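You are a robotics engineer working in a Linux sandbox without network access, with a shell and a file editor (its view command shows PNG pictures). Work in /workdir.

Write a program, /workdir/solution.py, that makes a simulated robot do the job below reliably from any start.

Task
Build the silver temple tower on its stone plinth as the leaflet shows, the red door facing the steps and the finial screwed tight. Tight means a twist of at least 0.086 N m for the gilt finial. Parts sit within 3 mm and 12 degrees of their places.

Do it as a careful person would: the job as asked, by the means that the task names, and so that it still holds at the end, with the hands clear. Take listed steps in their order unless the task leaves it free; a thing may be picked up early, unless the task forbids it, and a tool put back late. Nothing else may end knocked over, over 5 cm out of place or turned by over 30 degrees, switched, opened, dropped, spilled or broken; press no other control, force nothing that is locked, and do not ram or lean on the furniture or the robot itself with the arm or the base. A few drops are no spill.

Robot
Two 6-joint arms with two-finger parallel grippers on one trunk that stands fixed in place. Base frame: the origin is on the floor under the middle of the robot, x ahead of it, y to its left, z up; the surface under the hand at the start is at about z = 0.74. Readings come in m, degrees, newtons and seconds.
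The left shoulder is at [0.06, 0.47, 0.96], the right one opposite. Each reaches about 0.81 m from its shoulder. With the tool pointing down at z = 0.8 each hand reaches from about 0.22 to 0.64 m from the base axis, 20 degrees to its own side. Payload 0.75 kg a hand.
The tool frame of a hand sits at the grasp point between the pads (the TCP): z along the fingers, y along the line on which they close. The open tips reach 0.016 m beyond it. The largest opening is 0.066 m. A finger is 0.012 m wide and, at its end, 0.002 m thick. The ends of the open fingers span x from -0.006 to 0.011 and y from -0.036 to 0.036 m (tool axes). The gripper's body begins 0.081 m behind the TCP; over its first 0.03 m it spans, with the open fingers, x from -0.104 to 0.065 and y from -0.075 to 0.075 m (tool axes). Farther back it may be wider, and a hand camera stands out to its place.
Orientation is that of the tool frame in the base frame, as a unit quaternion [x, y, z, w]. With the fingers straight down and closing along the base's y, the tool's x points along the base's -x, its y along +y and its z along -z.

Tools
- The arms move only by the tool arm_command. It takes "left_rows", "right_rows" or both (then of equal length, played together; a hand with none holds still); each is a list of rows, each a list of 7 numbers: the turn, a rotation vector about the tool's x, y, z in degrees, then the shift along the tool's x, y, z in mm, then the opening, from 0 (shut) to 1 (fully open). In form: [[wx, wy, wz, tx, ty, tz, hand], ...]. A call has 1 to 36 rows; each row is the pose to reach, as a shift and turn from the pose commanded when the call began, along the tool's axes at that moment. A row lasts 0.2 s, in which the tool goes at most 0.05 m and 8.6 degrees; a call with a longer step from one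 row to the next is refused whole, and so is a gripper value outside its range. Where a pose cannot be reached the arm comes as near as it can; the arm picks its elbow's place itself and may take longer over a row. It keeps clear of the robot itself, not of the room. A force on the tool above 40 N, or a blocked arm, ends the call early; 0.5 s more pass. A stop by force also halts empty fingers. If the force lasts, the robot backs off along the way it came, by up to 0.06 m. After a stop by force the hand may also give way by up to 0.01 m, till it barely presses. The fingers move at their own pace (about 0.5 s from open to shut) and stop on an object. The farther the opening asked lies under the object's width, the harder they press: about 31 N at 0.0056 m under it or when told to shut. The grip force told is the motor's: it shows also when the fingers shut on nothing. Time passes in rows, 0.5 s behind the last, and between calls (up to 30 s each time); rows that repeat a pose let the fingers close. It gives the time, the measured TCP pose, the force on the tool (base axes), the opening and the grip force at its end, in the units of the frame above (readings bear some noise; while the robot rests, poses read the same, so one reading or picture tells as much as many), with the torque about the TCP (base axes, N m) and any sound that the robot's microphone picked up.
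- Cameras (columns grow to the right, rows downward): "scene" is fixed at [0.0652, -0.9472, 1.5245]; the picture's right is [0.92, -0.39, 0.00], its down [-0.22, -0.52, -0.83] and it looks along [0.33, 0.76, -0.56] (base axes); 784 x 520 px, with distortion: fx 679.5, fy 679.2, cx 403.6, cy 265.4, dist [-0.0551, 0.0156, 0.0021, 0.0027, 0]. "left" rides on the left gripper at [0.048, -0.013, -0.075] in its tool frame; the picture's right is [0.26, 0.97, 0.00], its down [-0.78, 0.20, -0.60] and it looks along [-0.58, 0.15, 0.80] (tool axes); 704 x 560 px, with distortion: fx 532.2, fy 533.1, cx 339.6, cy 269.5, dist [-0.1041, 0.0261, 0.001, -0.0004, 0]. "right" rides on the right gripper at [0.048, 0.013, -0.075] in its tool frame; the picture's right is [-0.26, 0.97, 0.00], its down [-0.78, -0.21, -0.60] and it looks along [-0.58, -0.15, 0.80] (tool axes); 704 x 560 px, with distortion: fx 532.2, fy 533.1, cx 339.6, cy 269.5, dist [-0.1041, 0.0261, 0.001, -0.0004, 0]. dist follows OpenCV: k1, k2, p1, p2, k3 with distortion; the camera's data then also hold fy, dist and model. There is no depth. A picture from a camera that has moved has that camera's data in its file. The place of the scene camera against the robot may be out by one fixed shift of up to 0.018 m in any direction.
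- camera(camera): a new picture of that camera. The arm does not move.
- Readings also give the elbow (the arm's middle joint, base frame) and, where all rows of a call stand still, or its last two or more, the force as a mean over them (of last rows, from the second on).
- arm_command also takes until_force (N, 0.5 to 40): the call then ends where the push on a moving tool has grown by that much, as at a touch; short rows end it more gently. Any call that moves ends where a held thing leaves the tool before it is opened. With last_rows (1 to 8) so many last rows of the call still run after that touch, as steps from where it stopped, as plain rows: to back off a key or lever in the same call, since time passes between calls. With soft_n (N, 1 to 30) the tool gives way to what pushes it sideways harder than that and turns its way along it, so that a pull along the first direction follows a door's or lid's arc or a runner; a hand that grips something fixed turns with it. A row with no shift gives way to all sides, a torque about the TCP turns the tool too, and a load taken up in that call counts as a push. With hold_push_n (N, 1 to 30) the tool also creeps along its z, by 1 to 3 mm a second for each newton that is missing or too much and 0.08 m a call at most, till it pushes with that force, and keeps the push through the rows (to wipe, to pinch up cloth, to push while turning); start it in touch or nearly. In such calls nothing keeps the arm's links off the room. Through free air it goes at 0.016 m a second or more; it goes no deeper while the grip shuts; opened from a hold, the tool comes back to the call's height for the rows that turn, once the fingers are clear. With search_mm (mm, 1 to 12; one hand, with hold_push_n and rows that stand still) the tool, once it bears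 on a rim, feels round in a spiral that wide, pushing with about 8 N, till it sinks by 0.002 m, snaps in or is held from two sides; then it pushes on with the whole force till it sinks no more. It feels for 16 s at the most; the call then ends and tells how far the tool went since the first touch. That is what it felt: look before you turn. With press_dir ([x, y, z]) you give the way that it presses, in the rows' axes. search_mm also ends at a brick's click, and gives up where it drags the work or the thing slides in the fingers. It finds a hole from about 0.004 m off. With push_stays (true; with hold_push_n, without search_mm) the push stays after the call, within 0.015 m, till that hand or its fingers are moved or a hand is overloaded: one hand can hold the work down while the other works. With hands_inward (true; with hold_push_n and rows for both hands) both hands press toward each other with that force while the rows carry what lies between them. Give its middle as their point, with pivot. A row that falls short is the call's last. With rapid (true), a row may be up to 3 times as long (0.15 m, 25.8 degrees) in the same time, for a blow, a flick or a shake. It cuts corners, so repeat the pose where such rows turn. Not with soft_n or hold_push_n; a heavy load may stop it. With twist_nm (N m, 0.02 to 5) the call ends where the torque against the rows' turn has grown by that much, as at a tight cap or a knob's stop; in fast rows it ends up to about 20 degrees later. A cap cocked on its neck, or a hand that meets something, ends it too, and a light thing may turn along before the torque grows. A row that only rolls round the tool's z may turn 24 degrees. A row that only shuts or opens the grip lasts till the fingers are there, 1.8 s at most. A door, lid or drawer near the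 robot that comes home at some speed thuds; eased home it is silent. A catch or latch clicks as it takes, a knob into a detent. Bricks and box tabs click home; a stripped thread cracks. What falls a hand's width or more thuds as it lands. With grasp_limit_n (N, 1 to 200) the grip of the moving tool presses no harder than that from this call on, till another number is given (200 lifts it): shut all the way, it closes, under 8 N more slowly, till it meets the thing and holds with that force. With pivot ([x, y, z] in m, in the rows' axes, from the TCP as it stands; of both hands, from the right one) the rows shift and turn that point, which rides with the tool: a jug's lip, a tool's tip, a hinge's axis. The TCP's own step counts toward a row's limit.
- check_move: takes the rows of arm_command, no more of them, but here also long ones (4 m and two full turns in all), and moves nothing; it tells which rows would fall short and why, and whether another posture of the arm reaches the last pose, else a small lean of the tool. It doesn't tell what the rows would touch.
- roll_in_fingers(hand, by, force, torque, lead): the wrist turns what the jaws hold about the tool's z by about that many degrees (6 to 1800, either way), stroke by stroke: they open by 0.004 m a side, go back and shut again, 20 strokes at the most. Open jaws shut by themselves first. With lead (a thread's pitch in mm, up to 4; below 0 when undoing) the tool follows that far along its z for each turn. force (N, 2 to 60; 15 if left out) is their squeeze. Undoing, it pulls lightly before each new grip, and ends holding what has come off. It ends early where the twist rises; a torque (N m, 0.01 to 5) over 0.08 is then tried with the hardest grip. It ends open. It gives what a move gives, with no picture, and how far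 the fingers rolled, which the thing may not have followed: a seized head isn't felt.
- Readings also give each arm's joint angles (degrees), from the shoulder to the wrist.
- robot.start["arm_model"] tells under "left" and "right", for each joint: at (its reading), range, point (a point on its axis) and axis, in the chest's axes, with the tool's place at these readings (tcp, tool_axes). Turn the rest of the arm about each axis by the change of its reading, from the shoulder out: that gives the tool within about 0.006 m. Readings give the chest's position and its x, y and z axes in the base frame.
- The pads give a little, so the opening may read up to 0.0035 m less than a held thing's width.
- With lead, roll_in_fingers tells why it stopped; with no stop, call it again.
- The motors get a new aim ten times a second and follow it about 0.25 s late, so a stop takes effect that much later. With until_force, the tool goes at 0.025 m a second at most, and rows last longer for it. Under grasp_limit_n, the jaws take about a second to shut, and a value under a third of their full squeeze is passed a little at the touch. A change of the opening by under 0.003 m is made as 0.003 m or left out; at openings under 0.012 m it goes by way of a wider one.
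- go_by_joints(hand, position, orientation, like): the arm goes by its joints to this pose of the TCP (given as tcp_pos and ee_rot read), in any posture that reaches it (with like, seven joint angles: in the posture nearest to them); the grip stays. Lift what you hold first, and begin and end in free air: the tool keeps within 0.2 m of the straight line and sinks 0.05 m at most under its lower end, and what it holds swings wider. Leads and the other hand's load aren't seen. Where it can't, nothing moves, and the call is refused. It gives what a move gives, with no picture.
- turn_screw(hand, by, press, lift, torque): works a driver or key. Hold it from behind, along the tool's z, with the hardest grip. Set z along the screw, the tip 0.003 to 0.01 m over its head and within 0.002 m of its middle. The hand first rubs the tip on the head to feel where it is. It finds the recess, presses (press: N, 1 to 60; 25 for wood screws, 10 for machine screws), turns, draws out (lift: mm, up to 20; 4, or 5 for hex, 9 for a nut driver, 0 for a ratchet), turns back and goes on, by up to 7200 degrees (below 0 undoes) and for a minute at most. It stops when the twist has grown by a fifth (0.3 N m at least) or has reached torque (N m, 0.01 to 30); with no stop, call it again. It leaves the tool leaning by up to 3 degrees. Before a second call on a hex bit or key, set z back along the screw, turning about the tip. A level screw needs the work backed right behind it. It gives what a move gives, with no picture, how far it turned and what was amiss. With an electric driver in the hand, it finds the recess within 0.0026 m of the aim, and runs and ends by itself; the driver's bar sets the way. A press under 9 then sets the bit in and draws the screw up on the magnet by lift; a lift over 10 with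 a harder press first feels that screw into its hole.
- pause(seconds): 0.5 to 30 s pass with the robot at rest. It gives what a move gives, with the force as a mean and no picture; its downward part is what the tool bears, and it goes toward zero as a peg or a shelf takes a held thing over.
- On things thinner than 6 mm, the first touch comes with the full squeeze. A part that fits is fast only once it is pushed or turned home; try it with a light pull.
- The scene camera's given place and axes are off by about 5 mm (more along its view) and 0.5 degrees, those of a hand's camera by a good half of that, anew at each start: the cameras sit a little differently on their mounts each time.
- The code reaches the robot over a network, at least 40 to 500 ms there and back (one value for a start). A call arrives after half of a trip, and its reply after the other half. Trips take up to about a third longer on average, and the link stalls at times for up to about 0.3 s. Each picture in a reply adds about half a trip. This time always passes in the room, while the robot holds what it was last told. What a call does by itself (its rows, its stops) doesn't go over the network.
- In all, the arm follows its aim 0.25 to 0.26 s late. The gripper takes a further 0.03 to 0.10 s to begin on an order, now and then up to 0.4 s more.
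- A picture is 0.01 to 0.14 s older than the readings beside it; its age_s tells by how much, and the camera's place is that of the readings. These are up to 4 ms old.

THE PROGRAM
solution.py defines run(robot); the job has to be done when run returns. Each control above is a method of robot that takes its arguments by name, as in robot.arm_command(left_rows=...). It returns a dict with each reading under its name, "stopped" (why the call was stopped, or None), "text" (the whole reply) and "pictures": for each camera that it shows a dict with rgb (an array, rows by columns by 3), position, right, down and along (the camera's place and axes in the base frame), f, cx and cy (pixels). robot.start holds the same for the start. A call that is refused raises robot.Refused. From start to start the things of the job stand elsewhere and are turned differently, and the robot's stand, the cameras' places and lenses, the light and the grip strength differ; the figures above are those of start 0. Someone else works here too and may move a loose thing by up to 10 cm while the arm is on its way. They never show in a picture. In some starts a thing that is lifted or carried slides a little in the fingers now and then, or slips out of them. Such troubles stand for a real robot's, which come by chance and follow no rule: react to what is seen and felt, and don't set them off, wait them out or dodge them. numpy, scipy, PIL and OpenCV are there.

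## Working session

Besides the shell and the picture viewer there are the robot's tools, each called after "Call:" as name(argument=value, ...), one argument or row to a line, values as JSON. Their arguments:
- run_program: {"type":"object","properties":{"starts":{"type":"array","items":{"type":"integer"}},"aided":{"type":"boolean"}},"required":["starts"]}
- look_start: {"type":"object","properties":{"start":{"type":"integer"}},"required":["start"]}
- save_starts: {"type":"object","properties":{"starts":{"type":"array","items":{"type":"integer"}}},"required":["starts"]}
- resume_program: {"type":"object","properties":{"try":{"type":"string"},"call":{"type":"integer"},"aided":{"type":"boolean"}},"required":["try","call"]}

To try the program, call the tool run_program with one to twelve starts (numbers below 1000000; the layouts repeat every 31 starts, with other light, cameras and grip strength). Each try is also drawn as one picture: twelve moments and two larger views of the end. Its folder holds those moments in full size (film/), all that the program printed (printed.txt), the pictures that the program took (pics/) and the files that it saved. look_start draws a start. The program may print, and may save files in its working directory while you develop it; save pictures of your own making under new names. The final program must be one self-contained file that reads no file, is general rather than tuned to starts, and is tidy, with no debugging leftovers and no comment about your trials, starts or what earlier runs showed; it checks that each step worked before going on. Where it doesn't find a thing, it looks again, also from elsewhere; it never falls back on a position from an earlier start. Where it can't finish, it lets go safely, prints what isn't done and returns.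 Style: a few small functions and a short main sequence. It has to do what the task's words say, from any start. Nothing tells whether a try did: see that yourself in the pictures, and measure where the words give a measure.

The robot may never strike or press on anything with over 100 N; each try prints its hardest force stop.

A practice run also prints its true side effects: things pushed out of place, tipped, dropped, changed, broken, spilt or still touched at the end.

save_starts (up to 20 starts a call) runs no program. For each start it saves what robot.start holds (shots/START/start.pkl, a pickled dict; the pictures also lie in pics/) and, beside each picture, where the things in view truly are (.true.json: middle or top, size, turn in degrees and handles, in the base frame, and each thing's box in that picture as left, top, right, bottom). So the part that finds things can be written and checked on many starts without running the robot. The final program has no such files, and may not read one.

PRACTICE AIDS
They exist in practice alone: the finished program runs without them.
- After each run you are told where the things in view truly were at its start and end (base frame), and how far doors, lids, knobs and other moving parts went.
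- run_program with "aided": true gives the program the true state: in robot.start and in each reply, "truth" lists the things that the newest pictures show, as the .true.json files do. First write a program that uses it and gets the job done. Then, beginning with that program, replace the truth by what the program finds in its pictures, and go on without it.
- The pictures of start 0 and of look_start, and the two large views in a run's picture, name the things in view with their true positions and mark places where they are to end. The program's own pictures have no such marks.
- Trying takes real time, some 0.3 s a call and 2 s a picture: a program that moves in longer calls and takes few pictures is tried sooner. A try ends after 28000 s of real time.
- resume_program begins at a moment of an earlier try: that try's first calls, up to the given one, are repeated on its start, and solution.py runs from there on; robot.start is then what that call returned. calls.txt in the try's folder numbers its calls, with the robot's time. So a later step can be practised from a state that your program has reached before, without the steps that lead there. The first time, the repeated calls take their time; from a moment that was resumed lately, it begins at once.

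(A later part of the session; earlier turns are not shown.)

```bash
cd /workdir; cat src/d_calib.py src/e_shape.py src/f_bench.py
```

```text
# ---------------------------------------------------------------- calibration on the parts' holes

def sample(image, pixels):
    """The image's values at an array of pixels; 0 outside it."""
    count = pixels.size // 2
    rows = np.resize(pixels.astype(np.float32), (count // 256 + 1, 256, 2))
    values = cv2.remap(image, rows, None, cv2.INTER_LINEAR).reshape((-1,) + image.shape[2:])
    return values[:count].reshape(pixels.shape[:-1] + image.shape[2:])


def table_grid(spacing, height):
    x, y = np.mgrid[0.12:0.75:spacing, -0.52:0.55:spacing]
    return np.dstack([x, y, np.full(x.shape, TABLE + height)])


PLANE = table_grid(CELL, 0)


def peaks(score, size, least):
    """Indices of the local maxima above a least value, the highest first."""
    found = (score == cv2.dilate(score, np.ones((size, size)))) & (score > least)
    return np.argwhere(found)[np.argsort(-score[found])]


def find_holes(view):
    """Pixels of small dark spots that are ringed by something brighter."""
    plane = table_grid(0.001, 0.015)
    pixels = view.project(plane)
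    grey = sample(view.rgb[..., :2].mean(-1, dtype=np.float32), pixels)
    middle = cv2.GaussianBlur(grey, (0, 0), 1.3)
    ring = cv2.erode(cv2.GaussianBlur(grey, (0, 0), 0.7), cv2.circle(np.zeros((15, 15), np.uint8), (7, 7), 7, 1))
    score = (ring - middle) / (ring + 10) * sample(view.open, pixels)
    around, spots = np.mgrid[-7:8, -7:8], []
    for i, j in peaks(score[7:-7, 7:-7], 9, 0.3) + 7:
        depth = ring[i, j] * 0.8 - grey[i - 7:i + 8, j - 7:j + 8]
        weight = np.clip(depth / max(ring[i, j] * 0.8 - middle[i, j] * 1.2, 1), 0, 1) * (norm(around, axis=0) < 7)
        spots.append(plane[i, j] + np.r_[(around * weight).sum((1, 2)) / weight.sum() * 0.001, 0])
    return view.project(np.reshape(spots, (-1, 3)))


class Marks:
    """Holes seen from many poses; adjusting them together with the arms' faults calibrates the arms."""

    def __init__(self, views, arms=()):
        self.arms, self.sightings = arms, []
        self.points, self.height, self.doubt = np.zeros((0, 3)), np.zeros(0), np.zeros(0)
        for view in views:
            self.add(view)

    def add(self, view):
        """Matches the view's holes with the known ones, keeps the others as new, and adjusts everything."""
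        view.place()
        pixels = find_holes(view)
        if not len(pixels):
            return
        marks = np.full(len(pixels), -1)
        if len(self.points):
            offsets = np.stack([view.cast(pixels, point[2]) - point for point in self.points], 1)[..., :2]
            trials = np.vstack([[0, 0], offsets[norm(offsets, axis=-1) < 0.05]])
            gaps = norm(offsets - trials[:, None, None], axis=-1)
            votes = np.exp(-(gaps.min(2) / 0.01) ** 2).sum(1) - (norm(trials, axis=1) / 0.04) ** 2
            gaps = gaps[votes.argmax()]
            marks = np.where(gaps.min(1) < 0.018, gaps.argmin(1), -1)
        known = marks >= 0
        self.sightings.append((view, marks[known], pixels[known]))
        if known.any():
            self.adjust()
        marks[~known] = len(self.points) + np.arange((~known).sum())
        if not known.all():
            self.points = np.vstack([self.points, view.cast(pixels[~known], TABLE + 0.015)])
            self.height = np.r_[self.height, np.full((~known).sum(), TABLE + 0.015)]
            self.doubt = np.r_[self.doubt, np.full((~known).sum(), 0.006)]
        self.sightings[-1] = (view, marks, pixels)

    def misfit(self, values):
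        faults, points = np.split(values, [len(self.arms) * len(DOUBT)])
        self.points = points.reshape(-1, 3)
        for arm, fault in zip(self.arms, faults.reshape(-1, len(DOUBT))):
            arm.fault = fault * DOUBT
        errors = []
        for view, marks, pixels in self.sightings:
            view.place()
            error = (view.project(self.points[marks]) - pixels) / 0.6
            errors.append((error / (1 + (error ** 2).sum(1, keepdims=True) / 4) ** 0.35).ravel())
        return np.concatenate(errors + [faults, (self.points[:, 2] - self.height) / self.doubt])

    def adjust(self):
        values = np.concatenate([arm.fault / DOUBT for arm in self.arms] + [self.points.ravel()])
        self.misfit(least_squares(self.misfit, values, x_scale="jac", ftol=1e-3, max_nfev=12).x)


# ---------------------------------------------------------------- shapes and their edges in pictures

class Shape:
    """A square or round body given by (half width, height) pairs, with points along its edges."""

    def __init__(self, name, millimetres, sides=4, hole=True):
        self.name, self.profile, self.round = name, np.array(millimetres) / 1000, sides > 4
        self.half, self.height = self.profile.max(0)
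        turn = np.radians(np.arange(sides + 1) * 360 / sides + 45)
        rim = np.c_[np.cos(turn), np.sin(turn)] / (1 if self.round else np.cos(np.pi / 4))
        rings = np.array([np.c_[rim * half, np.full(sides + 1, z)] for half, z in self.profile])
        walls = np.cross(rings[:-1, 1:] - rings[:-1, :-1], rings[1:, :-1] - rings[:-1, :-1])
        faces = np.concatenate([np.tile(-UP, (1, sides, 1)), walls, np.tile(UP, (1, sides, 1))])
        edges = []
        for k, s in itertools.product(range(len(rings)), range(sides)):
            if np.cross(faces[k, s], faces[k + 1, s]) @ (rings[k, s] - rings[k, s + 1]) > 0:
                edges.append((rings[k, s], rings[k, s + 1], faces[k, s], faces[k + 1, s], 0.6 * (not self.round)))
            if k:
                edges.append((rings[k - 1, s], rings[k, s], faces[k, s - 1], faces[k, s], 0.3 * (not self.round)))
            if hole and k in (0, len(rings) - 1):
                a, b = (np.r_[rim[s + n] * HOLE / 2, self.profile[k, 1]] for n in (0, 1))
                edges.append((a, b, faces[-1 if k else 0, 0], faces[-1 if k else 0, 0], 2.0))
        spread = []
        for a, b, one, other, crease in edges:
            count = int(norm(b - a) ** 0.5 / 0.02) + 1
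            spread += [np.r_[a + (b - a) * (n + 0.5) / count, (b - a) / norm(b - a), one, other, crease,
                             norm(b - a) / count * 100] for n in range(count)]
        self.edges = np.array(spread)

    def on(self, other, lowest):
        """This shape together with another, from this height upward."""
        both, edges = copy.copy(self), np.vstack([self.edges, other.edges])
        both.edges = edges[edges[:, 2] > lowest]
        return both

    def evidence(self, views, poses):
        """For each pose, how well the views show this shape's edges there, and how much edge was in sight."""
        total, seen = np.zeros((2, len(poses)))
        points, along, *faces, crease, length = np.split(self.edges, [3, 6, 9, 12, 13], axis=1)
        for view in views:
            rays = carry(inv(poses), [view.eye]) - points
            one, other = (np.einsum("pij,ij->pi", rays, normals) > 0 for normals in faces)
            weight = ((one ^ other) + (one & other) * crease.T) * length.T
            shown = np.nonzero(weight)
            pixels, ahead = (view.project(carry(poses, points + along * gap)[shown]) for gap in (0, 0.0005))
            across = (ahead - pixels)[:, ::-1] * [1, -1]
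            across *= 1.2 / (norm(across, axis=1, keepdims=True) + 1e-9)
            step = norm(sample(view.tones, pixels + across) - sample(view.tones, pixels - across), axis=1)
            weight = weight[shown] * sample(view.open, pixels)
            total += np.bincount(shown[0], weight * np.log((step + 0.05) / 0.17), len(poses))
            seen += np.bincount(shown[0], weight, len(poses))
        return total, seen

    def fit(self, views, pose, steps, reach=2):
        """The best pose near the given one, searched in shrinking steps, and how crisp its edges are."""
        free, best = np.flatnonzero(steps), np.zeros(np.count_nonzero(steps))
        top = shift(z=self.height)
        for scale in (1, 1, 0.5, 0.5, 0.25, 0.25, 0.12, 0.12, 0.06):
            grid = best + np.array(list(itertools.product(range(-reach, reach + 1), repeat=len(free)))) * scale
            trials = pose @ top @ nudge(grid @ np.diag(steps)[free]) @ inv(top)
            total, seen = self.evidence(views, trials)
            choice = (total - 0.03 * (grid ** 2).sum(1)).argmax()
            best, reach = grid[choice], 1
        return trials[choice], total[choice] / (seen[choice] + 1)


def roof(name, width):
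    return Shape(f"{name} roof", [(width / 2, 0), (width / 2, 7), (11, 17)])


TERRACE, SHRINE = Shape("terrace", [(29, 0), (29, 14)]), Shape("shrine room", [(17, 0), (17, 30)])
SPACER, CROWN = Shape("spacer", [(10, 0), (10, 11)]), Shape("crown block", [(11, 0), (11, 7.5), (8, 10)])
TOWER = [TERRACE, SHRINE, roof("widest", 58), SPACER, roof("wide", 51), SPACER, roof("medium", 44), SPACER,
         roof("narrow", 37), SPACER, roof("narrowest", 30), CROWN]
FINIAL = Shape("finial", [(8.7, 0), (8.7, 10.5), (3.5, 15.5), (6.2, 20), (2.3, 27), (0.8, 36)], 16, hole=False)
SLAB = Shape("plinth", [(55, 0), (55, 28)], hole=False)

ROD = Shape("rod", [(3, 160), (3, 208)], hole=False)
STUD = Shape("stud", [(2.5, 208), (2.5, 221), (1.5, 222)], 16, hole=False)


# ---------------------------------------------------------------- the bench and ways across it

@dataclass(eq=False)
class Thing:
    shape: Shape
    pose: np.ndarray
    door_known: bool = False

    def corners(self):
        half, height = self.shape.half, self.shape.height
        return carry(self.pose, list(itertools.product((-half, half), (-half, half), (0, height))))

    def middle(self):
        return self.corners().mean(0)

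    def lying(self):
        return abs(self.pose[2, 2]) < 0.7

    def opening(self):
        return min(2 * self.shape.half + 0.014, WIDEST)


def footprint(plinth):
    steps = box_points((-0.015, -0.075, 0), (0.015, 0, SLAB.height), 1)
    return np.vstack([Thing(SLAB, plinth).corners(), carry(plinth, steps)])


def lifted(tools, opening, height=HOVER):
    """Tool poses raised by this height; from under the edge of the robot's stand they also draw outward."""
    outward = np.clip(2 * (STAND_FRONT + 0.01 + 0.6 * opening - tools[..., 0, 3]), 0, 0.07)
    return shift(x=outward * (tools[..., 2, 3] < TABLE + 0.035) * height / HOVER, z=height) @ tools


def cells(points):
    """Rows and columns of the table's map for these points."""
    index = ((points[..., :2] - PLANE[0, 0, :2]) / CELL).round().astype(np.int32)
    return tuple(np.moveaxis(np.clip(index, 0, np.subtract(PLANE.shape[:2], 1)), -1, 0))


def paint(image, points, value):
    cv2.fillConvexPoly(image, cv2.convexHull(np.column_stack(cells(points)[::-1]).astype(np.int32)), float(value))


def disc(radius):
    return cv2.getStructuringElement(cv2.MORPH_ELLIPSE, (2 * round(radius / CELL) + 1,) * 2)


class Heights:
    """How high things reach over the table, for keeping the arms clear of them."""

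    def __init__(self, bench, *without, tower=True):
        self.map, self.grown = bench.ground.copy(), {}
        solids = [thing.corners() for thing in bench.things if thing not in without]
        if tower:
            solids += [footprint(bench.plinth),
                       carry(bench.plinth, box_points((-0.03, -0.03, 0), (0.03, 0.03, bench.level()), 1)),
                       carry(bench.plinth, box_points((-0.005, -0.005, 0), (0.005, 0.005, bench.summit()), 1))]
        for corners in sorted(solids, key=lambda points: points[:, 2].max()):
            paint(self.map, corners, corners[:, 2].max())

    def under(self, points, margin):
        """The greatest height within the margin around each point."""
        if margin not in self.grown:
            self.grown[margin] = cv2.dilate(self.map, disc(margin))
        return self.grown[margin][cells(points)]

    def avoids(self, points, beside, above):
        """For each set of points, whether it keeps these distances from everything, the robot's stand included."""
        x, z = points[..., 0], points[..., 2]
        at_stand = (x < STAND_FRONT + beside / 2 + 0.002) & (z > STAND_BOTTOM) & (z < STAND_TOP + above)
        return ((z > self.under(points, beside) + above) & ~at_stand).all(-1)

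    def clear(self, arm, joints, opening, roomy=False):
        """For each joint position, whether the arm can take it without touching anything."""
        fine = leeway(joints) > 0
        wrist, tool = (arm.root() @ pose for pose in links(arm.side, joints[fine] + arm.fault[:6]))
        body = np.concatenate([carry(tool, GRIPPER), carry(wrist, SLEEVE)], 1)
        tips = fingers(opening).reshape(-1, 3)
        tips = carry(tool, np.vstack([tips, arm.held.corners()]) if roomy and arm.held else tips)
        margins = ((0.022, 0.02), (0.02, 0.02)) if roomy else ((0.01, 0.005), (0.002, 0))
        fine[fine] = self.avoids(body, *margins[0]) & self.avoids(tips, *margins[1])
        return fine

    def ease(self, arm, tools, opening, rise=HOVER):
        """For each tool pose, how freely the arm comes down to it from that much higher; 0 where it cannot."""
        heights = np.linspace(0, rise, int(rise / 0.05) + 2)
        joints = arm.joints_for(np.array([lifted(tools.reshape(-1, 4, 4), opening, height) for height in heights]))
        ease = np.clip(leeway(joints).min(0), 0, 12) * (np.ptp(joints, axis=0).max(-1) < 90)
        for level in joints:
            ease[ease > 0] *= self.clear(arm, level[ease > 0], opening)
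        return ease

    def way(self, arm, start, end):
        """Joint positions of a clear way, by lifting the arm at both ends as far as is needed."""
        def leg(a, b, roomy):
            return self.clear(arm, np.linspace(a, b, int(abs(b - a).max() / 1.5) + 2)[1:], arm.grip, roomy).all()

        def exits(joints):
            lifted = joints + [[waist, -lift, bend, 0, 0, 0] for lift, bend, waist in itertools.product(
                (0, 6, 14, 25, 40), (0, 12, -12), (0, 8, -8))]
            return [via for via in lifted[self.clear(arm, lifted, arm.grip, True)] if leg(joints, via, False)][:16]

        pairs = itertools.product(exits(start.clip(LOWEST + 0.1, HIGHEST - 0.1)), exits(end))
        for a, b in sorted(pairs, key=lambda pair: abs(pair[0] - start).sum() + abs(pair[1] - end).sum()):
            if leg(a, b, True):
                return [a, b, end]
        raise Mishap(f"no clear way for the {arm.side} arm")


class Bench:
    """What is known of the arms and of the job's things."""

    def __init__(self, robot):
        self.robot, self.arms = robot, [Arm(robot, side) for side in ("left", "right")]
        self.todo = TOWER + [FINIAL]
        self.things, self.plinth, self.ground = [], None, None
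        self.surveyed = self.placed = self.upset = self.tight = False

    def level(self):
        """Height of the tower so far."""
        return SLAB.height + sum(shape.height for shape in TOWER[:len(TOWER) + 1 - len(self.todo)])

    def summit(self):
        return STUD.height if len(self.todo) > 1 else self.level() + FINIAL.height

    def travel(self, arm, joints):
        """Moves one arm to a joint position, after sending the other one to rest."""
        for mover in sorted(self.arms, key=lambda each: each is arm):
            goal = joints if mover is arm else REST
            if abs(goal - mover.goal).max() > 3:
                mover.follow(Heights(self).way(mover, mover.goal, goal) if self.ground is not None else [goal], learn=True)
```

```bash
cd /workdir; cat src/g_survey.py src/h_plan.py
```

```text
# ---------------------------------------------------------------- finding the things

def against_wood(view, plane):
    """The plane's colours in log units against the bare wood, and where the view shows them."""
    tones, shown = sample(view.tones, view.project(plane)), view.shows(plane)
    return tones - np.median(tones[shown & (plane[..., 0] > 0.25)], 0), shown


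def top_view(views, plane):
    """The plane's colours as most views show them."""
    layers = [np.ma.array(tones, mask=~shown[..., None].repeat(3, -1))
              for tones, shown in (against_wood(view, plane) for view in views)]
    return np.ma.median(np.ma.stack(layers), 0).filled(0).astype(np.float32)


def find_plinth(views):
    """The pose of the big grey square, turned so that its bright steps lie toward -y."""
    plane = table_grid(0.004, SLAB.height)
    grey = np.clip(top_view(views, plane) @ np.float32([-1, 0, 1]), 0, 0.35)
    blobs = plane[tuple(peaks(2 * cv2.blur(grey, (23, 23)) - cv2.blur(grey, (43, 43)) * 1.6, 15, 0.1)[:3].T)]
    dx, dy, yaw = np.mgrid[-0.009:0.01:0.003, -0.009:0.01:0.003, 0:90:3].reshape(3, -1)
    fits = []
    for blob in blobs:
        shown, poses = [view for view in views if view.shows(blob)], standing(blob[0] + dx, blob[1] + dy, yaw)
        fits.append(SLAB.fit(shown, poses[SLAB.evidence(shown, poses)[0].argmax()], [0.0015, 0.0015, 0, 0, 0, 1.5]))
    note('plinth', [(pose[:2, 3] - blob[:2], blob[:2], round(quality, 2)) for blob, (pose, quality) in zip(blobs, fits)])
    pose, quality = max(fits, key=lambda fit: fit[1], default=(None, -1))
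    if quality < 0.25:
        raise Mishap("the plinth is not to be seen")
    sides = pose @ spin(2, np.arange(0, 360, 90))
    patch = carry(sides, box_points((-0.008, -0.052, SLAB.height), (0.008, -0.04, SLAB.height), 0.004))
    brightness = [np.where(view.shows(patch), sample(view.tones, view.project(patch)).sum(-1), np.nan) for view in views]
    return sides[np.nanmedian(np.hstack(brightness), 1).argmax()]


def rate_hole(views, point):
    """For each kind of part, how well it explains the hole at this point, and its pose there."""
    ring = point + spin(2, np.arange(0, 360, 20))[:, :3, 0] * 0.007
    gilt = np.mean([np.median(sample(view.tones, view.project(ring)) @ [0, 1, -1]) for view in views]) > 0.2
    rated = {}
    for shape in set(TOWER):
        poses = shift(*point - UP * shape.height) @ spin(2, np.arange(0, 90, 3))
        total = shape.evidence(views, poses)[0] / len(views)
        squareness = total.max() - total.mean()
        if squareness > 3 and abs(point[2] - TABLE - shape.height) < 0.007:
            rated[shape] = total.max() + squareness + 8 * (gilt and shape is SPACER), poses[total.argmax()]
    return rated


def find_parts(bench, views):
    """The parts that stand on the table, found by their holes; the first time they also refine the calibration."""
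    marks, wanted = Marks(views), bench.todo[:-1]
    seen_in = [[view for view, known, _ in marks.sightings if mark in known] for mark in range(len(marks.points))]
    rated = [rate_hole(seen, point) if len(seen) > 1 else {} for seen, point in zip(seen_in, marks.points)]
    scores = np.array([[rates.get(shape, [0])[0] for rates in rated] for shape in wanted]).reshape(-1, len(rated))
    best = np.array([max((score for score, _ in rates.values()), default=0) for rates in rated])
    scores *= (scores > best - 6) & (scores > 15)
    found = [(wanted[part], mark) for part, mark in zip(*linear_sum_assignment(-scores)) if scores[part, mark]]
    if bench.ground is None:
        for shape, mark in found:
            marks.height[mark], marks.doubt[mark] = TABLE + shape.height, 0.0007
        marks.arms = bench.arms
        marks.adjust()
        for view in views:
            view.place()
    return [Thing(shape, shape.fit(seen_in[mark], standing(*marks.points[mark, :2], yaw_of(rated[mark][shape][1])),
                                   [0.0005, 0.0005, 0, 0, 0, 2], 1)[0]) for shape, mark in found]


def find_finial(bench, views):
    """The finial, lying or standing at one of the gilt spots that nothing else explains."""
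    plane = table_grid(0.002, FINIAL.half)
    gilt = cv2.GaussianBlur(top_view(views, plane) @ np.float32([0, 1, -1]), (0, 0), 2)
    spots = plane[tuple(peaks(gilt - cv2.blur(gilt, (21, 21)), 11, 0.04).T)]
    taken = np.array([thing.middle()[:2] for thing in bench.things] + [bench.plinth[:2, 3]])
    gaps = norm(spots[:, None, :2] - taken, axis=-1).min(1)
    lying = np.array([spin(2, yaw) @ spin(1, 90) @ shift(z=-along)
                      for yaw in range(0, 360, 12) for along in (0.006, 0.009, 0.012)])
    fits = []
    for spot in spots[(gaps > 0.02) & (spots[:, 0] > 0.17)][:8]:
        shown, poses = [view for view in views if view.shows(spot)], shift(*spot) @ lying
        total, seen = FINIAL.evidence(shown, poses)
        for pose, quality in (FINIAL.fit(shown, poses[total.argmax()], [0, 0.0015, 0.0015, 5, 0, 0], 1),
                              FINIAL.fit(shown, standing(*spot[:2], 0), [0.003, 0.003, 0, 0, 0, 0])):
            fits.append((pose, (quality - np.mean(total / (seen + 1))) * len(shown) ** 0.5))
    note('finial', [(pose[:2, 3], round(score, 2)) for pose, score in sorted(fits, key=lambda fit: -fit[1])[:3]])
    pose, score = max(fits, key=lambda fit: fit[1], default=(None, 0))
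    return [Thing(FINIAL, pose)] if score > 1.75 else []


def survey(bench):
    """Looks the table over with both hands and notes where everything is."""
    views = []
    for arm, joints in itertools.product(bench.arms, SURVEY):
        bench.travel(arm, joints)
        views.append(arm.look())
    identify(bench, views)


def find_ground(bench, views):
    """Heights of the surroundings: bare wood, a trace more where nothing may be put, and other people's things."""
    votes, seen = np.zeros((2,) + PLANE.shape[:2])
    for view in views:
        tones, shown = against_wood(view, PLANE)
        tones, shown = cv2.medianBlur(tones, 5), cv2.erode(shown.astype(np.uint8), disc(0.006))
        edges = cv2.morphologyEx(tones.mean(-1), cv2.MORPH_GRADIENT, np.ones((3, 3)))
        votes, seen = votes + shown * (tones.std(-1) < 0.075) * (edges < 0.12), seen + shown
    ours = np.zeros(PLANE.shape[:2], np.uint8)
    for corners in [thing.corners() for thing in bench.things] + [footprint(bench.plinth)]:
        paint(ours, corners, 1)
    bare = ((votes > 0.6 * seen) & (seen > 1)) | cv2.dilate(ours, disc(0.016))
    bare = cv2.morphologyEx(bare, cv2.MORPH_CLOSE, disc(0.002))
    labels, x = cv2.connectedComponents(bare, connectivity=4)[1], PLANE[..., 0]
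    table = labels == np.bincount(labels[bare > 0]).argmax()
    foreign = ~cv2.morphologyEx(bare, cv2.MORPH_CLOSE, disc(0.006)).astype(bool) & (x > np.percentile(x[table], 3))
    for thing in bench.things:
        foreign &= norm(PLANE - thing.middle(), axis=-1) > 0.05
    leaflet = (x - x[ours > 0].max() - 0.015) * 1.4
    return np.float32(TABLE + np.where(foreign, np.maximum(leaflet, 0.058), TRACE * (~table | (x < 0.2))))


def sits(bench, views):
    """Whether the views show the part whose turn it is on the tower."""
    shape = bench.todo[0]
    steps = [0.0006, 0.0006, 0.0015, 0, 0, 0] if shape is FINIAL else [0.0006, 0.0006, 0.0005, 0, 0, 2]
    pose, quality = shape.fit(views, bench.plinth @ shift(z=bench.level()), steps, 1)
    note('sits', shape.name, (between(bench.plinth @ shift(z=bench.level()), pose) * [1e3, 1e3, 1e3, 1, 1, 1]).round(1), round(quality, 2))
    return quality > CRISP


def identify(bench, views):
    if bench.ground is None:
        Marks(views, bench.arms)
    bench.things = find_parts(bench, views)
    bench.plinth = find_plinth(views)
    bench.things += find_finial(bench, views)
    shape = bench.todo[0]
    if sum(thing.shape is shape for thing in bench.things) < bench.todo.count(shape) and sits(bench, views):
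        bench.todo = bench.todo[1:]
    ground = find_ground(bench, views)
    bench.ground = ground if bench.ground is None else np.minimum(ground, bench.ground)
    bench.surveyed, bench.placed = True, False
    note('found', len(bench.things), 'of', len(bench.todo), 'plinth', bench.plinth[:2, 3].round(3), round(yaw_of(bench.plinth)))


def look_at(bench, target, eyes):
    """A view of the target from the first of these places that a hand's camera can get to, if any."""
    heights = Heights(bench)
    turns = pointing(*np.mgrid[0:360:15, -10:60:10].reshape(2, -1))
    for eye, arm in itertools.product(eyes, sorted(bench.arms, key=lambda arm: norm(arm.shoulder[:3, 3] - target))):
        tools = shift(*(eye - (turns @ arm.mount)[:, :3, 3]).T) @ turns
        x, y, z = carry(inv(tools @ arm.mount), [target])[:, 0].T
        joints = arm.joints_for(tools[np.hypot(x, y + 0.12 * z) < 0.12 * z])
        joints = joints[heights.clear(arm, joints, WIDEST, roomy=True)]
        if len(joints):
            bench.travel(arm, min(joints, key=lambda each: abs(each - arm.goal).max()))
            return arm.look()
    return None


def redness(view, pose):
    """How much redder than its top the shrine room is where a door in its -y face would be."""
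    door = box_points((-0.002, -SHRINE.half, 0.007), (0.002, -SHRINE.half, 0.015), 0.002)
    top = box_points((-0.012, -0.012, SHRINE.height), (0.012, 0.012, SHRINE.height), 0.008)
    return np.subtract(*(np.median(sample(view.tones, view.project(carry(pose, points))) @ [1, -2, 1])
                         for points in (door, top)))


def find_door(bench, shrine):
    """Looks at the shrine room's faces in turn and, once sure, turns its pose so that the door is toward -y."""
    faces, plain = shrine.pose @ spin(2, np.arange(0, 360, 90)), []
    for k in np.argsort(faces[:, 0, 1])[::-1]:
        eyes = carry(faces[k], [[x, y, z] for y, z in ((-0.11, 0.17), (-0.08, 0.17), (-0.13, 0.25))
                                for x in (0, 0.06, -0.06)])
        view = look_at(bench, shrine.middle(), eyes)
        if view:
            face = refit(SHRINE, view, faces[k])
            note('door', k, round(redness(view, face), 2), round(yaw_of(face)))
            if redness(view, face) > 0.25:
                shrine.pose, shrine.door_known = face, True
                return
            plain.append(k)
    if len(plain) == 3:
        shrine.pose, shrine.door_known = np.delete(faces, plain, 0)[0], True


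def refit(shape, view, pose):
    """The exact pose of a thing that should be near this one, standing or lying."""
    if view is None:
        raise Mishap(f"the {shape.name} cannot be looked at")
    steps = [0.002, 0.002, 0, 0, 0, 2 * (not shape.round)] if pose[2, 2] > 0.7 else [0, 0.002, 0.002, 3, 0, 0]
    found, quality = shape.fit([view], pose, steps, 3)
    note('refit', shape.name, (between(pose, found) * [1e3, 1e3, 1e3, 1, 1, 1]).round(1), round(quality, 2))
    if quality < CRISP:
        raise Mishap(f"the {shape.name} is not where it should be")
    return found


# ---------------------------------------------------------------- planning how to carry things

@dataclass
class Move:
    """A way to carry a thing: the arm, the tool's pose in the thing's frame, and the pose the thing is to get."""
    arm: Arm
    hand: np.ndarray
    goal: np.ndarray
    ease: float = 12
    skew: float = 0

    def grasp(self, thing):
        """The tool's pose and opening for taking the thing; closing pads turn a thing that they meet askew."""
        pose = thing.pose.copy()
        pose[:3, :3] = (spin(2, self.skew) @ pose)[:3, :3]
        return pose @ self.hand, WIDEST if self.skew else thing.opening()


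def hold(thing, azimuth, tilt):
    """Tool pose in the thing's frame, with the fingertips just clear of the table and of the plane of its foot."""
    tool = pointing(azimuth, tilt)
    tips = carry(tool, [[-0.003, 0, 0.016], [0.009, 0, 0.016]])
    axis, foot = thing.pose[:3, 2], thing.pose[:3, 3]
    if thing.lying():
        tool[:3, 3] = foot + axis * (0.0015 - (tips @ axis).min())
    elif thing.shape is FINIAL:
        tool[:3, 3] = foot
    else:
        tool[:3, 3] = foot - tips.mean(0) - (tips[0] - tips[1]) * np.clip(tilt / 110, -0.35, 0.35)
    tool[2, 3] = TABLE + (0.008 if thing.shape is SHRINE else 0.002) - tips[:, 2].min()
    return inv(thing.pose) @ tool


def holds(bench, thing, tilts):
    """Pairs of an arm and a way of holding the thing."""
    if thing.lying():
        azimuths = yaw_of(thing.pose @ spin(1, -90)) + np.array([0, 180])
    else:
        azimuths = yaw_of(thing.pose) + np.arange(0, 360, 30 if thing.shape.round else 90)
    return [(arm, hold(thing, azimuth, tilt)) for tilt in tilts for azimuth in azimuths for arm in bench.arms]


def moves_to(bench, heights, thing, tilts, goals, rise=HOVER):
    """For each arm and way of holding the thing, the move to the first goal that it reaches with ease."""
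    moves = []
    for arm, hand in holds(bench, thing, tilts):
        for some in np.array_split(goals, len(goals) // 300 + 1):
            ease = heights.ease(arm, some @ hand, thing.opening(), rise)
            if ease.any():
                moves.append(Move(arm, hand, some[ease.argmax()], ease.max()))
                break
    return moves


def free_poses(heights, thing):
    """The thing's pose carried to free spots of the table, the nearest first, in all turns."""
    spots, (x, y, _) = table_grid(0.025, 0).reshape(-1, 3), thing.middle()
    spots = spots[np.argsort(norm(spots - thing.middle(), axis=1))]
    turns = spin(2, np.arange(0, 360, 24)) @ shift(-x, -y) @ thing.pose
    poses = (shift(spots[:, 0], spots[:, 1])[:, None] @ turns).reshape(-1, 4, 4)
    half, height = thing.shape.half, thing.shape.height
    body = carry(poses, box_points((-half, -half, 0), (half, half, height), 0.025))
    return poses[heights.under(body, 0.016).max(1) < TABLE + TRACE / 2]


def starts_for(heights, thing, moves):
    """The free poses from which one of the moves could begin."""
    poses = free_poses(heights, thing)
    fine = np.zeros(len(poses), bool)
    for move in moves:
        fine[~fine] = heights.ease(move.arm, poses[~fine] @ move.hand, thing.opening()) > 5
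    return poses[fine]


def takeable(heights, thing, moves, askew):
    """The first of the moves that can begin where the thing is, or None."""
    for skew in (0, 12, -12, 24, -24) if askew and thing.shape.half < 0.024 else (0,):
        trials = [replace(move, skew=skew) for move in moves]
        ease = [min(heights.ease(move.arm, *move.grasp(thing))[0], move.ease, 6) for move in trials]
        if any(ease):
            return trials[np.argmax(ease)]
    return None


def first_move(bench, heights, thing, moves):
    """One of the moves if it can begin where the thing is, or else one that takes it nearer to such a start."""
    for relays in range(3):
        if move := takeable(heights, thing, moves, askew=relays > 0):
            return move
        moves = moves_to(bench, heights, thing, TABLE_TILTS, starts_for(heights, thing, moves))
    raise Mishap(f"the {thing.shape.name} cannot be taken where it is")


def toward_rod(bench, thing):
    """The next move that takes the thing onto the rod or nearer to that; a lying finial is stood up first."""
    heights, upright = Heights(bench, thing), thing
    if thing.lying():
        upright = Thing(thing.shape, standing(*thing.middle()[:2], 0))
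    turns = np.arange(0, 360, 30 if thing.shape is FINIAL else 360 if thing.shape is SHRINE else 90)
    moves = moves_to(bench, Heights(bench, thing, tower=False), upright, (0,) if thing.shape is FINIAL else ROD_TILTS,
                     bench.plinth @ standing(0, 0, turns, bench.level()), ABOVE - bench.level())
    if thing.lying():
        moves = moves_to(bench, heights, thing, RIGHTING_TILTS, starts_for(heights, upright, moves))
    return first_move(bench, heights, thing, moves)


def aside(bench, thing, allowed):
    """The next move that takes the thing to a free spot of which the function allows the pose."""
    heights = Heights(bench, thing)
    poses = free_poses(heights, thing)
    return first_move(bench, heights, thing, moves_to(bench, heights, thing, TABLE_TILTS, poses[allowed(poses)]))
```

```bash
cd /workdir; cat src/i_moves.py src/j_tower.py src/k_finial.py src/l_plinth.py src/z_main.py
```

```text
# ---------------------------------------------------------------- picking up and setting down

def check_grip(arm, shape, width):
    if not width - 0.005 < arm.opening < width + 0.003:
        raise Mishap(f"the {shape.name} is not between the pads, which are {arm.opening * 1000:.0f} mm apart")


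def check_hold(arm):
    """Measures how the thing lies between the pads, and gives the view with the thing left out."""
    held = arm.held
    check_grip(arm, held.shape, 2 * held.shape.half)
    view = arm.look()
    tool = arm.tool(view.joints)
    across = abs(held.pose[1, :3]).argmax()
    steps = np.r_[[0.0012] * 3, 0, 0, 0]
    steps[across], steps[3 + across] = 0.0003, 2
    steps[2] *= held.shape is not FINIAL
    pose, quality = held.shape.fit([view], tool @ held.pose, steps)
    note('held', (between(tool @ held.pose, pose) * [1e3, 1e3, 1e3, 1, 1, 1]).round(1), round(quality, 2))
    if quality < CRISP:
        raise Mishap(f"the {held.shape.name} has shifted in the fingers")
    held.pose = inv(tool) @ pose
    view.hide(carry(tool, held.corners()))
    return view


def pick(bench, thing, move):
    """Takes a close look at the thing, grips it and lifts it a little."""
    arm = move.arm
    hover = lifted(*move.grasp(thing))
    if hover[2, 0] < -0.1:
        eyes = carry(shift(*thing.middle()) @ spin(2, np.arange(0, 360, 60)), [[0.05, 0, 0.17], [0.1, 0, 0.25]])
        view = look_at(bench, thing.middle(), eyes.swapaxes(0, 1).reshape(-1, 3))
    else:
        bench.travel(arm, arm.joints_for(hover))
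        view = arm.look()
    thing.pose = refit(thing.shape, view, thing.pose)
    grasp, opening = move.grasp(thing)
    bench.travel(arm, arm.joints_for(lifted(grasp, opening)))
    arm.set_grip(opening)
    for height in (0.012, 0):
        arm.glide(lifted(grasp, opening, height))
        arm.settle(lifted(grasp, opening, height), 0.001, 4)
    note('at grasp', (between(grasp, arm.tool()) * [1e3, 1e3, 1e3, 1, 1, 1]).round(1))
    arm.set_grip(0)
    check_grip(arm, thing.shape, 2 * thing.shape.half)
    arm.held, arm.origin = Thing(thing.shape, inv(move.hand), thing.door_known), thing.pose
    bench.things.remove(thing)
    arm.glide(lifted(grasp, opening))


def let_go(arm, rise):
    """Opens the fingers and draws the hand straight up."""
    arm.set_grip(arm.held.opening())
    arm.held = None
    arm.glide(shift(z=rise) @ arm.tool(arm.goal), 0.02)
    arm.set_grip(WIDEST)


def set_down(bench, arm, goal):
    bench.travel(arm, arm.joints_for(shift(z=HOVER) @ goal @ inv(arm.held.pose)))
    check_grip(arm, arm.held.shape, 2 * arm.held.shape.half)
    for height in (0.012, 0):
        release = shift(z=height) @ goal @ inv(arm.held.pose)
        arm.glide(release)
        arm.settle(release, 0.001, 2)
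    bench.things.append(Thing(arm.held.shape, goal, arm.held.door_known))
    let_go(arm, HOVER)


# ---------------------------------------------------------------- threading parts onto the rod

def tool_over(arm, goal, height, x=0.0, y=0.0):
    """Tool pose that has the held part over its goal, with its foot at this height over the table."""
    return shift(x, y, TABLE + height - goal[2, 3]) @ goal @ inv(arm.held.pose)


def foot_height(arm):
    return (arm.tool() @ arm.held.pose)[2, 3] - TABLE


def sight_rod(bench, arm, goal):
    """Finds the rod's tip from two sides with the part in hand, and gives the goal as it then lies."""
    view = check_hold(arm)
    room = cv2.erode(view.open, np.ones((31, 31)), borderValue=0)
    tip = carry(bench.plinth, [UP * STUD.height, UP * 0.2])
    offsets = (spin(2, np.arange(0, 360, 20))[:, None, :2, 0] * np.c_[0.025:0.07:0.01]).reshape(-1, 2)
    tools = tool_over(arm, goal, ABOVE, *offsets.T)
    shown = sample(room, view.project(carry(arm.tool(view.joints) @ inv(tools), tip))).min(1) > 0.9
    pairs = list(itertools.combinations(offsets[shown & (leeway(arm.joints_for(tools)) > -1.5)], 2))
    if not pairs:
        raise Mishap("the rod cannot be seen past the part")
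    first, second = min(pairs, key=lambda pair: (norm(pair[0]) + norm(pair[1])) / norm(pair[0] - pair[1]) ** 0.6)
    bench.travel(arm, arm.joints_for(tool_over(arm, goal, ABOVE)))
    views = []
    for offset in (first, second):
        arm.glide(tool_over(arm, goal, ABOVE, *offset), 0.02)
        views.append(check_hold(arm))
    pose, quality = STUD.on(ROD, bench.level()).fit(views, bench.plinth, [0.001, 0.001, 0, 0, 0, 0], 5)
    note('rod', first.round(3), second.round(3), ((pose - bench.plinth)[:2, 3] * 1e3).round(1), round(quality, 2))
    if quality < CRISP:
        raise Mishap("the rod is not where it should be")
    goal, bench.plinth = pose @ inv(bench.plinth) @ goal, pose
    return goal


def sinks(arm, goal, height, stride=0.003):
    """Lowers the held part to this height, with one more push if it lags; tells whether it got there."""
    arm.glide(tool_over(arm, goal, height), stride)
    if foot_height(arm) > height + 0.003:
        arm.glide(tool_over(arm, goal, height - 0.005))
    note('sink', round(height, 3), (between(shift(z=TABLE + height - goal[2, 3]) @ goal, arm.tool() @ arm.held.pose) * [1e3, 1e3, 1e3, 1, 1, 1]).round(1))
    return foot_height(arm) < height + 0.005


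def dab(arm, goal, ledge, radii):
    """Dabs at growing distances round the goal until the part sinks past the ledge; gives the goal that did it."""
    offsets = [(0, 0)] + [spin(2, turn + 30 * k)[:2, 0] * radius
                          for k, radius in enumerate(radii) for turn in (0, 180, 60, 240, 120, 300)]
    for offset in offsets:
        trial = shift(*offset) @ goal
        arm.glide(tool_over(arm, trial, ledge + 0.004))
        arm.settle(tool_over(arm, trial, ledge + 0.004))
        if sinks(arm, trial, ledge - 0.008):
            return trial
        arm.glide(tool_over(arm, trial, ledge + 0.004))
    raise Mishap(f"the {arm.held.shape.name} does not go onto the rod")


def thread(bench, arm, goal):
    """Leads the held part over the stud and the rod's shoulder, and down onto the tower."""
    goal = sight_rod(bench, arm, goal)
    arm.glide(tool_over(arm, goal, ABOVE - 0.005), 0.02)
    arm.settle(tool_over(arm, goal, ABOVE - 0.005), 0.001)
    check_hold(arm)
    goal = dab(arm, goal, STUD.height, (0.002, 0.004))
    if arm.held.shape is not FINIAL:
        goal = dab(arm, goal, ROD.height, (0.0008, 0.0016))
        for height in np.linspace(0.2, bench.level() - 0.001, int((0.21 - bench.level()) / 0.035) + 2)[1:]:
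            if not sinks(arm, goal, height, 0.008):
                raise Mishap(f"the {arm.held.shape.name} sticks on the rod")
    let_go(arm, ABOVE + 0.015 - bench.level())
    if not sits(bench, [inspect(bench)]):
        raise Mishap(f"the {bench.todo[0].name} is not to be seen on the tower")
    bench.todo = bench.todo[1:]


def inspect(bench):
    """Looks at the tower from above and aside, takes the plinth's pose anew, and gives the view."""
    eyes = carry(bench.plinth @ spin(2, np.arange(15, 360, 30)), [[0.12, 0, 0.37], [0.17, 0, 0.34]])
    eyes = eyes[np.argsort([min(norm(arm.tool()[:3, 3] - eye) for arm in bench.arms) for eye in eyes[:, 0]])]
    view = look_at(bench, bench.plinth[:3, 3] + UP * bench.level() * 0.6, np.vstack([eyes[:, 0], eyes[:, 1]]))
    bench.plinth = refit(SLAB, view, bench.plinth)
    return view


# ---------------------------------------------------------------- screwing the finial tight

def wrist_over(arm, point, height, roll):
    """Joints that have the hand upright over the point, its wrist rolled by this much against the thread's sense."""
    joints = arm.joints_for(shift(*point[:2], TABLE + height) @ pointing(0, 0))
    return np.r_[joints[:5], -roll * SENSE[arm.side][5]]


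def stroke(bench, arm):
    """Sights the finial from two sides and gives it up to one turn; gives the turn if the twist ended it."""
    pose, views = bench.plinth @ shift(z=bench.level() + 0.002), []
    arm.set_grip(0.038)
    for roll in (0, STROKE / 2):
        arm.roll(wrist_over(arm, pose[:, 3], GRIP_HEIGHT + 0.002, roll), 23)
        views.append(arm.look())
    pose, quality = FINIAL.fit(views, pose, [0.001, 0.001, 0.001, 0, 0, 0], 3)
    note('finial on stud', (between(bench.plinth @ shift(z=bench.level()), pose) * 1e3)[:3].round(1), round(quality, 2), (arm.tool()[:3, 3] - pose[:3, 3]).round(4))
    if quality < CRISP:
        raise Mishap("the finial is not on the stud")
    bench.plinth[:2, 3] = pose[:2, 3]
    arm.settle(arm.tool(wrist_over(arm, pose[:, 3], GRIP_HEIGHT, STROKE / 2)), 0.0007, 4)
    arm.set_grip(0)
    check_grip(arm, FINIAL, 2 * FINIAL.half)
    start = arm.joints[5]
    try:
        arm.roll(wrist_over(arm, pose[:, 3], GRIP_HEIGHT - 0.002, -STROKE / 2), 10.5, twist_nm=TWIST)
    except Mishap as stop:
        note('stop', round(arm.joints[5] - start), str(stop)[:90])
        if "torque" not in str(stop):
            raise
        arm.anchor()
        return abs(arm.joints[5] - start) if pose[2, 3] < TABLE + bench.level() + 0.002 else np.inf
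    note('turned', (arm.aim - arm.joints).round(2), (arm.tool()[:3, 3] - pose[:3, 3]).round(4), arm.opening)
    return np.inf


def tighten(bench):
    """Turns the finial stroke by stroke, until a fresh grip meets the full twist at once."""
    arm = max(bench.arms, key=lambda arm: leeway(wrist_over(arm, bench.plinth[:, 3], GRIP_HEIGHT, 0)))
    bench.travel(arm, wrist_over(arm, bench.plinth[:, 3], GRIP_HEIGHT + 0.04, 0))
    arm.glide(arm.tool(wrist_over(arm, bench.plinth[:, 3], GRIP_HEIGHT + 0.002, 0)))
    for _ in range(14):
        if stroke(bench, arm) < 45:
            arm.set_grip(0.038)
            arm.glide(shift(z=0.04) @ arm.tool(arm.goal))
            arm.set_grip(WIDEST)
            bench.tight = True
            return
    raise Mishap("the finial does not get tight")


# ---------------------------------------------------------------- bringing the plinth within reach

def shoulder_gap(bench, points):
    return np.min([norm(points[..., :2] - arm.shoulder[:2, 3], axis=-1) for arm in bench.arms], 0)


def sweep_gap(bench, step, points):
    """How far the points lie from the area that the plinth sweeps in this step."""
    corners = footprint(bench.plinth)[:, :2]
    outline = cv2.convexHull(np.vstack([corners, corners + step]).astype(np.float32))
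    return np.array([-cv2.pointPolygonTest(outline, point[:2], True) for point in points])


def in_the_way(bench, step):
    gaps = sweep_gap(bench, step, [thing.middle() for thing in bench.things])
    return [thing for thing, gap in zip(bench.things, gaps) if gap < thing.shape.half * 1.4 + 0.012 and step.any()]


def cut_off(bench, step):
    """How many things no hand could take once the whole tower stands where this step leads."""
    future = copy.copy(bench)
    future.plinth, future.todo = shift(*step) @ bench.plinth, [FINIAL]
    heights, moved = Heights(future, *bench.things), in_the_way(bench, step)
    return sum(not any(takeable(heights, thing, [Move(*pair, thing.pose) for pair in holds(bench, thing, tilts)], askew)
                       for tilts, askew in ((TABLE_TILTS[:2], False), (TABLE_TILTS, True)))
               for thing in bench.things if thing not in moved)


def rod_grips(bench, heights, step):
    way = shift(*np.linspace(0, step, 5).T) @ bench.plinth
    for skew, tilt, turn, arm in itertools.product((0, 8, -8), (45, 50, 40, 36), (0, 90, 180, 270), bench.arms):
        hand = shift(z=0.065) @ pointing(turn + skew, tilt) @ shift(z=-0.006)
        if heights.ease(arm, way @ hand, 0.04, ABOVE - 0.05).all():
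            yield Move(arm, hand, way[-1])


def plan_slide(bench):
    """The shortest free slide after which a hand can stand upright over the rod and no part is cut off."""
    steps = np.mgrid[-16:17, -16:17].reshape(2, -1).T * 0.0125
    ends, heights = shift(*steps.T) @ bench.plinth, Heights(bench, *bench.things, tower=False)
    steps = steps[(shoulder_gap(bench, ends[..., 3]) < REACH - 0.01 * steps.any(1))
                  & ((heights.under(carry(ends, footprint(np.eye(4))), 0.01).max(1) < TABLE + TRACE / 2) | ~steps.any(1))]
    plans = []
    for step in sorted(steps, key=lambda step: norm(step) + 0.04 * len(in_the_way(bench, step))):
        move = next(rod_grips(bench, heights, step), None) if step.any() else None
        if move or not step.any():
            plans.append((cut_off(bench, step), step, move))
            if plans[-1][0] == 0 or len(plans) > 60:
                break
    if not plans:
        raise Mishap("the plinth cannot be brought within reach")
    return min(plans, key=lambda plan: plan[0])[1:]


def slide_plinth(bench):
    """Clears the way, takes the rod low down and slides the plinth along the table."""
    step, move = plan_slide(bench)
    bench.placed = move is None
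    if bench.placed:
        return
    note('slide', step.round(2), move.arm.side, [thing.shape.name for thing in in_the_way(bench, step)])
    for thing in in_the_way(bench, step)[:1]:
        margin = thing.shape.half * 1.4 + 0.035
        return carry_out(bench, thing, aside(bench, thing, lambda poses: (
            (sweep_gap(bench, step, poses[..., 3]) > margin) & (shoulder_gap(bench, poses[..., 3]) < 0.6))))
    arm, lift = move.arm, shift(z=ABOVE - 0.05)
    bench.travel(arm, arm.joints_for(lift @ bench.plinth @ move.hand))
    grasp = refit(SLAB, arm.look(), bench.plinth) @ move.hand
    arm.set_grip(0.04)
    arm.settle(lift @ grasp, 0.001, 3)
    arm.glide(grasp)
    arm.settle(grasp, 0.001, 3)
    arm.set_grip(0)
    check_grip(arm, ROD, 2 * ROD.half)
    arm.glide(shift(*step) @ grasp, 0.006)
    note('slid', (between(shift(*step) @ grasp, arm.tool()) * [1e3, 1e3, 1e3, 1, 1, 1]).round(1))
    pose = arm.tool() @ inv(move.hand)
    bench.plinth = standing(*carry(pose, [UP * 0.065])[0, :2], yaw_of(pose))
    arm.follow([arm.joints])
    arm.set_grip(0.04)
    arm.glide(lift @ bench.plinth @ move.hand, 0.02)
    arm.set_grip(WIDEST)
    inspect(bench)
    bench.placed = shoulder_gap(bench, bench.plinth[:3, 3]) < REACH


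# ---------------------------------------------------------------- the job

def carry_out(bench, thing, move):
    note('MOVE', thing.shape.name, move.arm.side, 'tilt', round(np.degrees(np.arccos(-(thing.pose @ move.hand)[2, 2]))), move.skew, thing.middle().round(3), '->', move.goal[:3, 3].round(3))
    pick(bench, thing, move)
    if move.goal[2, 3] < TABLE + 0.02:
        set_down(bench, move.arm, move.goal)
    else:
        thread(bench, move.arm, move.goal)


def next_part(bench):
    """Takes the part whose turn it is one move farther."""
    things = [thing for thing in bench.things if thing.shape is bench.todo[0]]
    if not things:
        raise Mishap(f"the {bench.todo[0].name} is not to be seen")
    thing = min(things, key=lambda thing: norm(thing.middle() - bench.plinth[:3, 3]))
    if thing.shape is SHRINE and not thing.door_known:
        find_door(bench, thing)
    if thing.shape is SHRINE and not thing.door_known:
        move = aside(bench, thing, lambda poses: shoulder_gap(bench, poses[..., 3]) < 0.45)
    else:
        move = toward_rod(bench, thing)
    carry_out(bench, thing, move)


def put_back(bench, arm):
    """Leaves a held part on the rod if it is threaded already, or else where it was taken from."""
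    x, y, z = (inv(bench.plinth) @ arm.tool() @ arm.held.pose)[:3, 3]
    if np.hypot(x, y) < 0.005 and z < ROD.height - 0.005:
        arm.glide(shift(z=bench.level() + 0.001 - z) @ arm.tool(), 0.008)
    else:
        arm.glide(shift(z=ABOVE + 0.01 - z if np.hypot(x, y) < 0.08 else 0.02) @ arm.tool())
        set_down(bench, arm, arm.origin)


def free_hands(bench):
    """After a mishap, gets the hands empty and up from the table; everything is then looked over again."""
    for arm in bench.arms:
        arm.anchor()
        if arm.held and arm.opening > 0.004:
            put_back(bench, arm)
        arm.held = None
        arm.set_grip(min(max(arm.opening + 0.014, 0.038), WIDEST))
        tool = arm.tool(arm.goal)
        rise = bench.summit() + TABLE + 0.04 - tool[2, 3]
        if rise > 0:
            near = norm((tool - bench.plinth)[:2, 3]) < 0.04
            arm.glide(lifted(tool, arm.grip, rise if near else min(rise, HOVER)), 0.02)
        arm.set_grip(WIDEST)
    bench.todo = bench.todo or [FINIAL]
    bench.upset = bench.surveyed = False


def advance(bench):
    if bench.upset:
        free_hands(bench)
    elif not bench.surveyed:
        survey(bench)
    elif not bench.placed and bench.level() < 0.05:
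        slide_plinth(bench)
    elif bench.todo:
        next_part(bench)
    else:
        tighten(bench)


def begin(bench):
    for arm in bench.arms:
        arm.glide(shift(z=max(1.09 - arm.tool()[2, 3], 0.001)) @ arm.tool(), 0.03)
    for arm in bench.arms:
        arm.anchor()
        arm.follow([REST], learn=True)


def work(bench):
    mishaps = 0
    while not bench.tight and mishaps < 4:
        try:
            advance(bench)
        except (Mishap, bench.robot.Refused) as mishap:
            print(f"Trying again, as {mishap}.")
            bench.upset, mishaps = True, mishaps + 1


def run(robot):
    bench = Bench(robot)
    begin(bench)
    work(bench)
```

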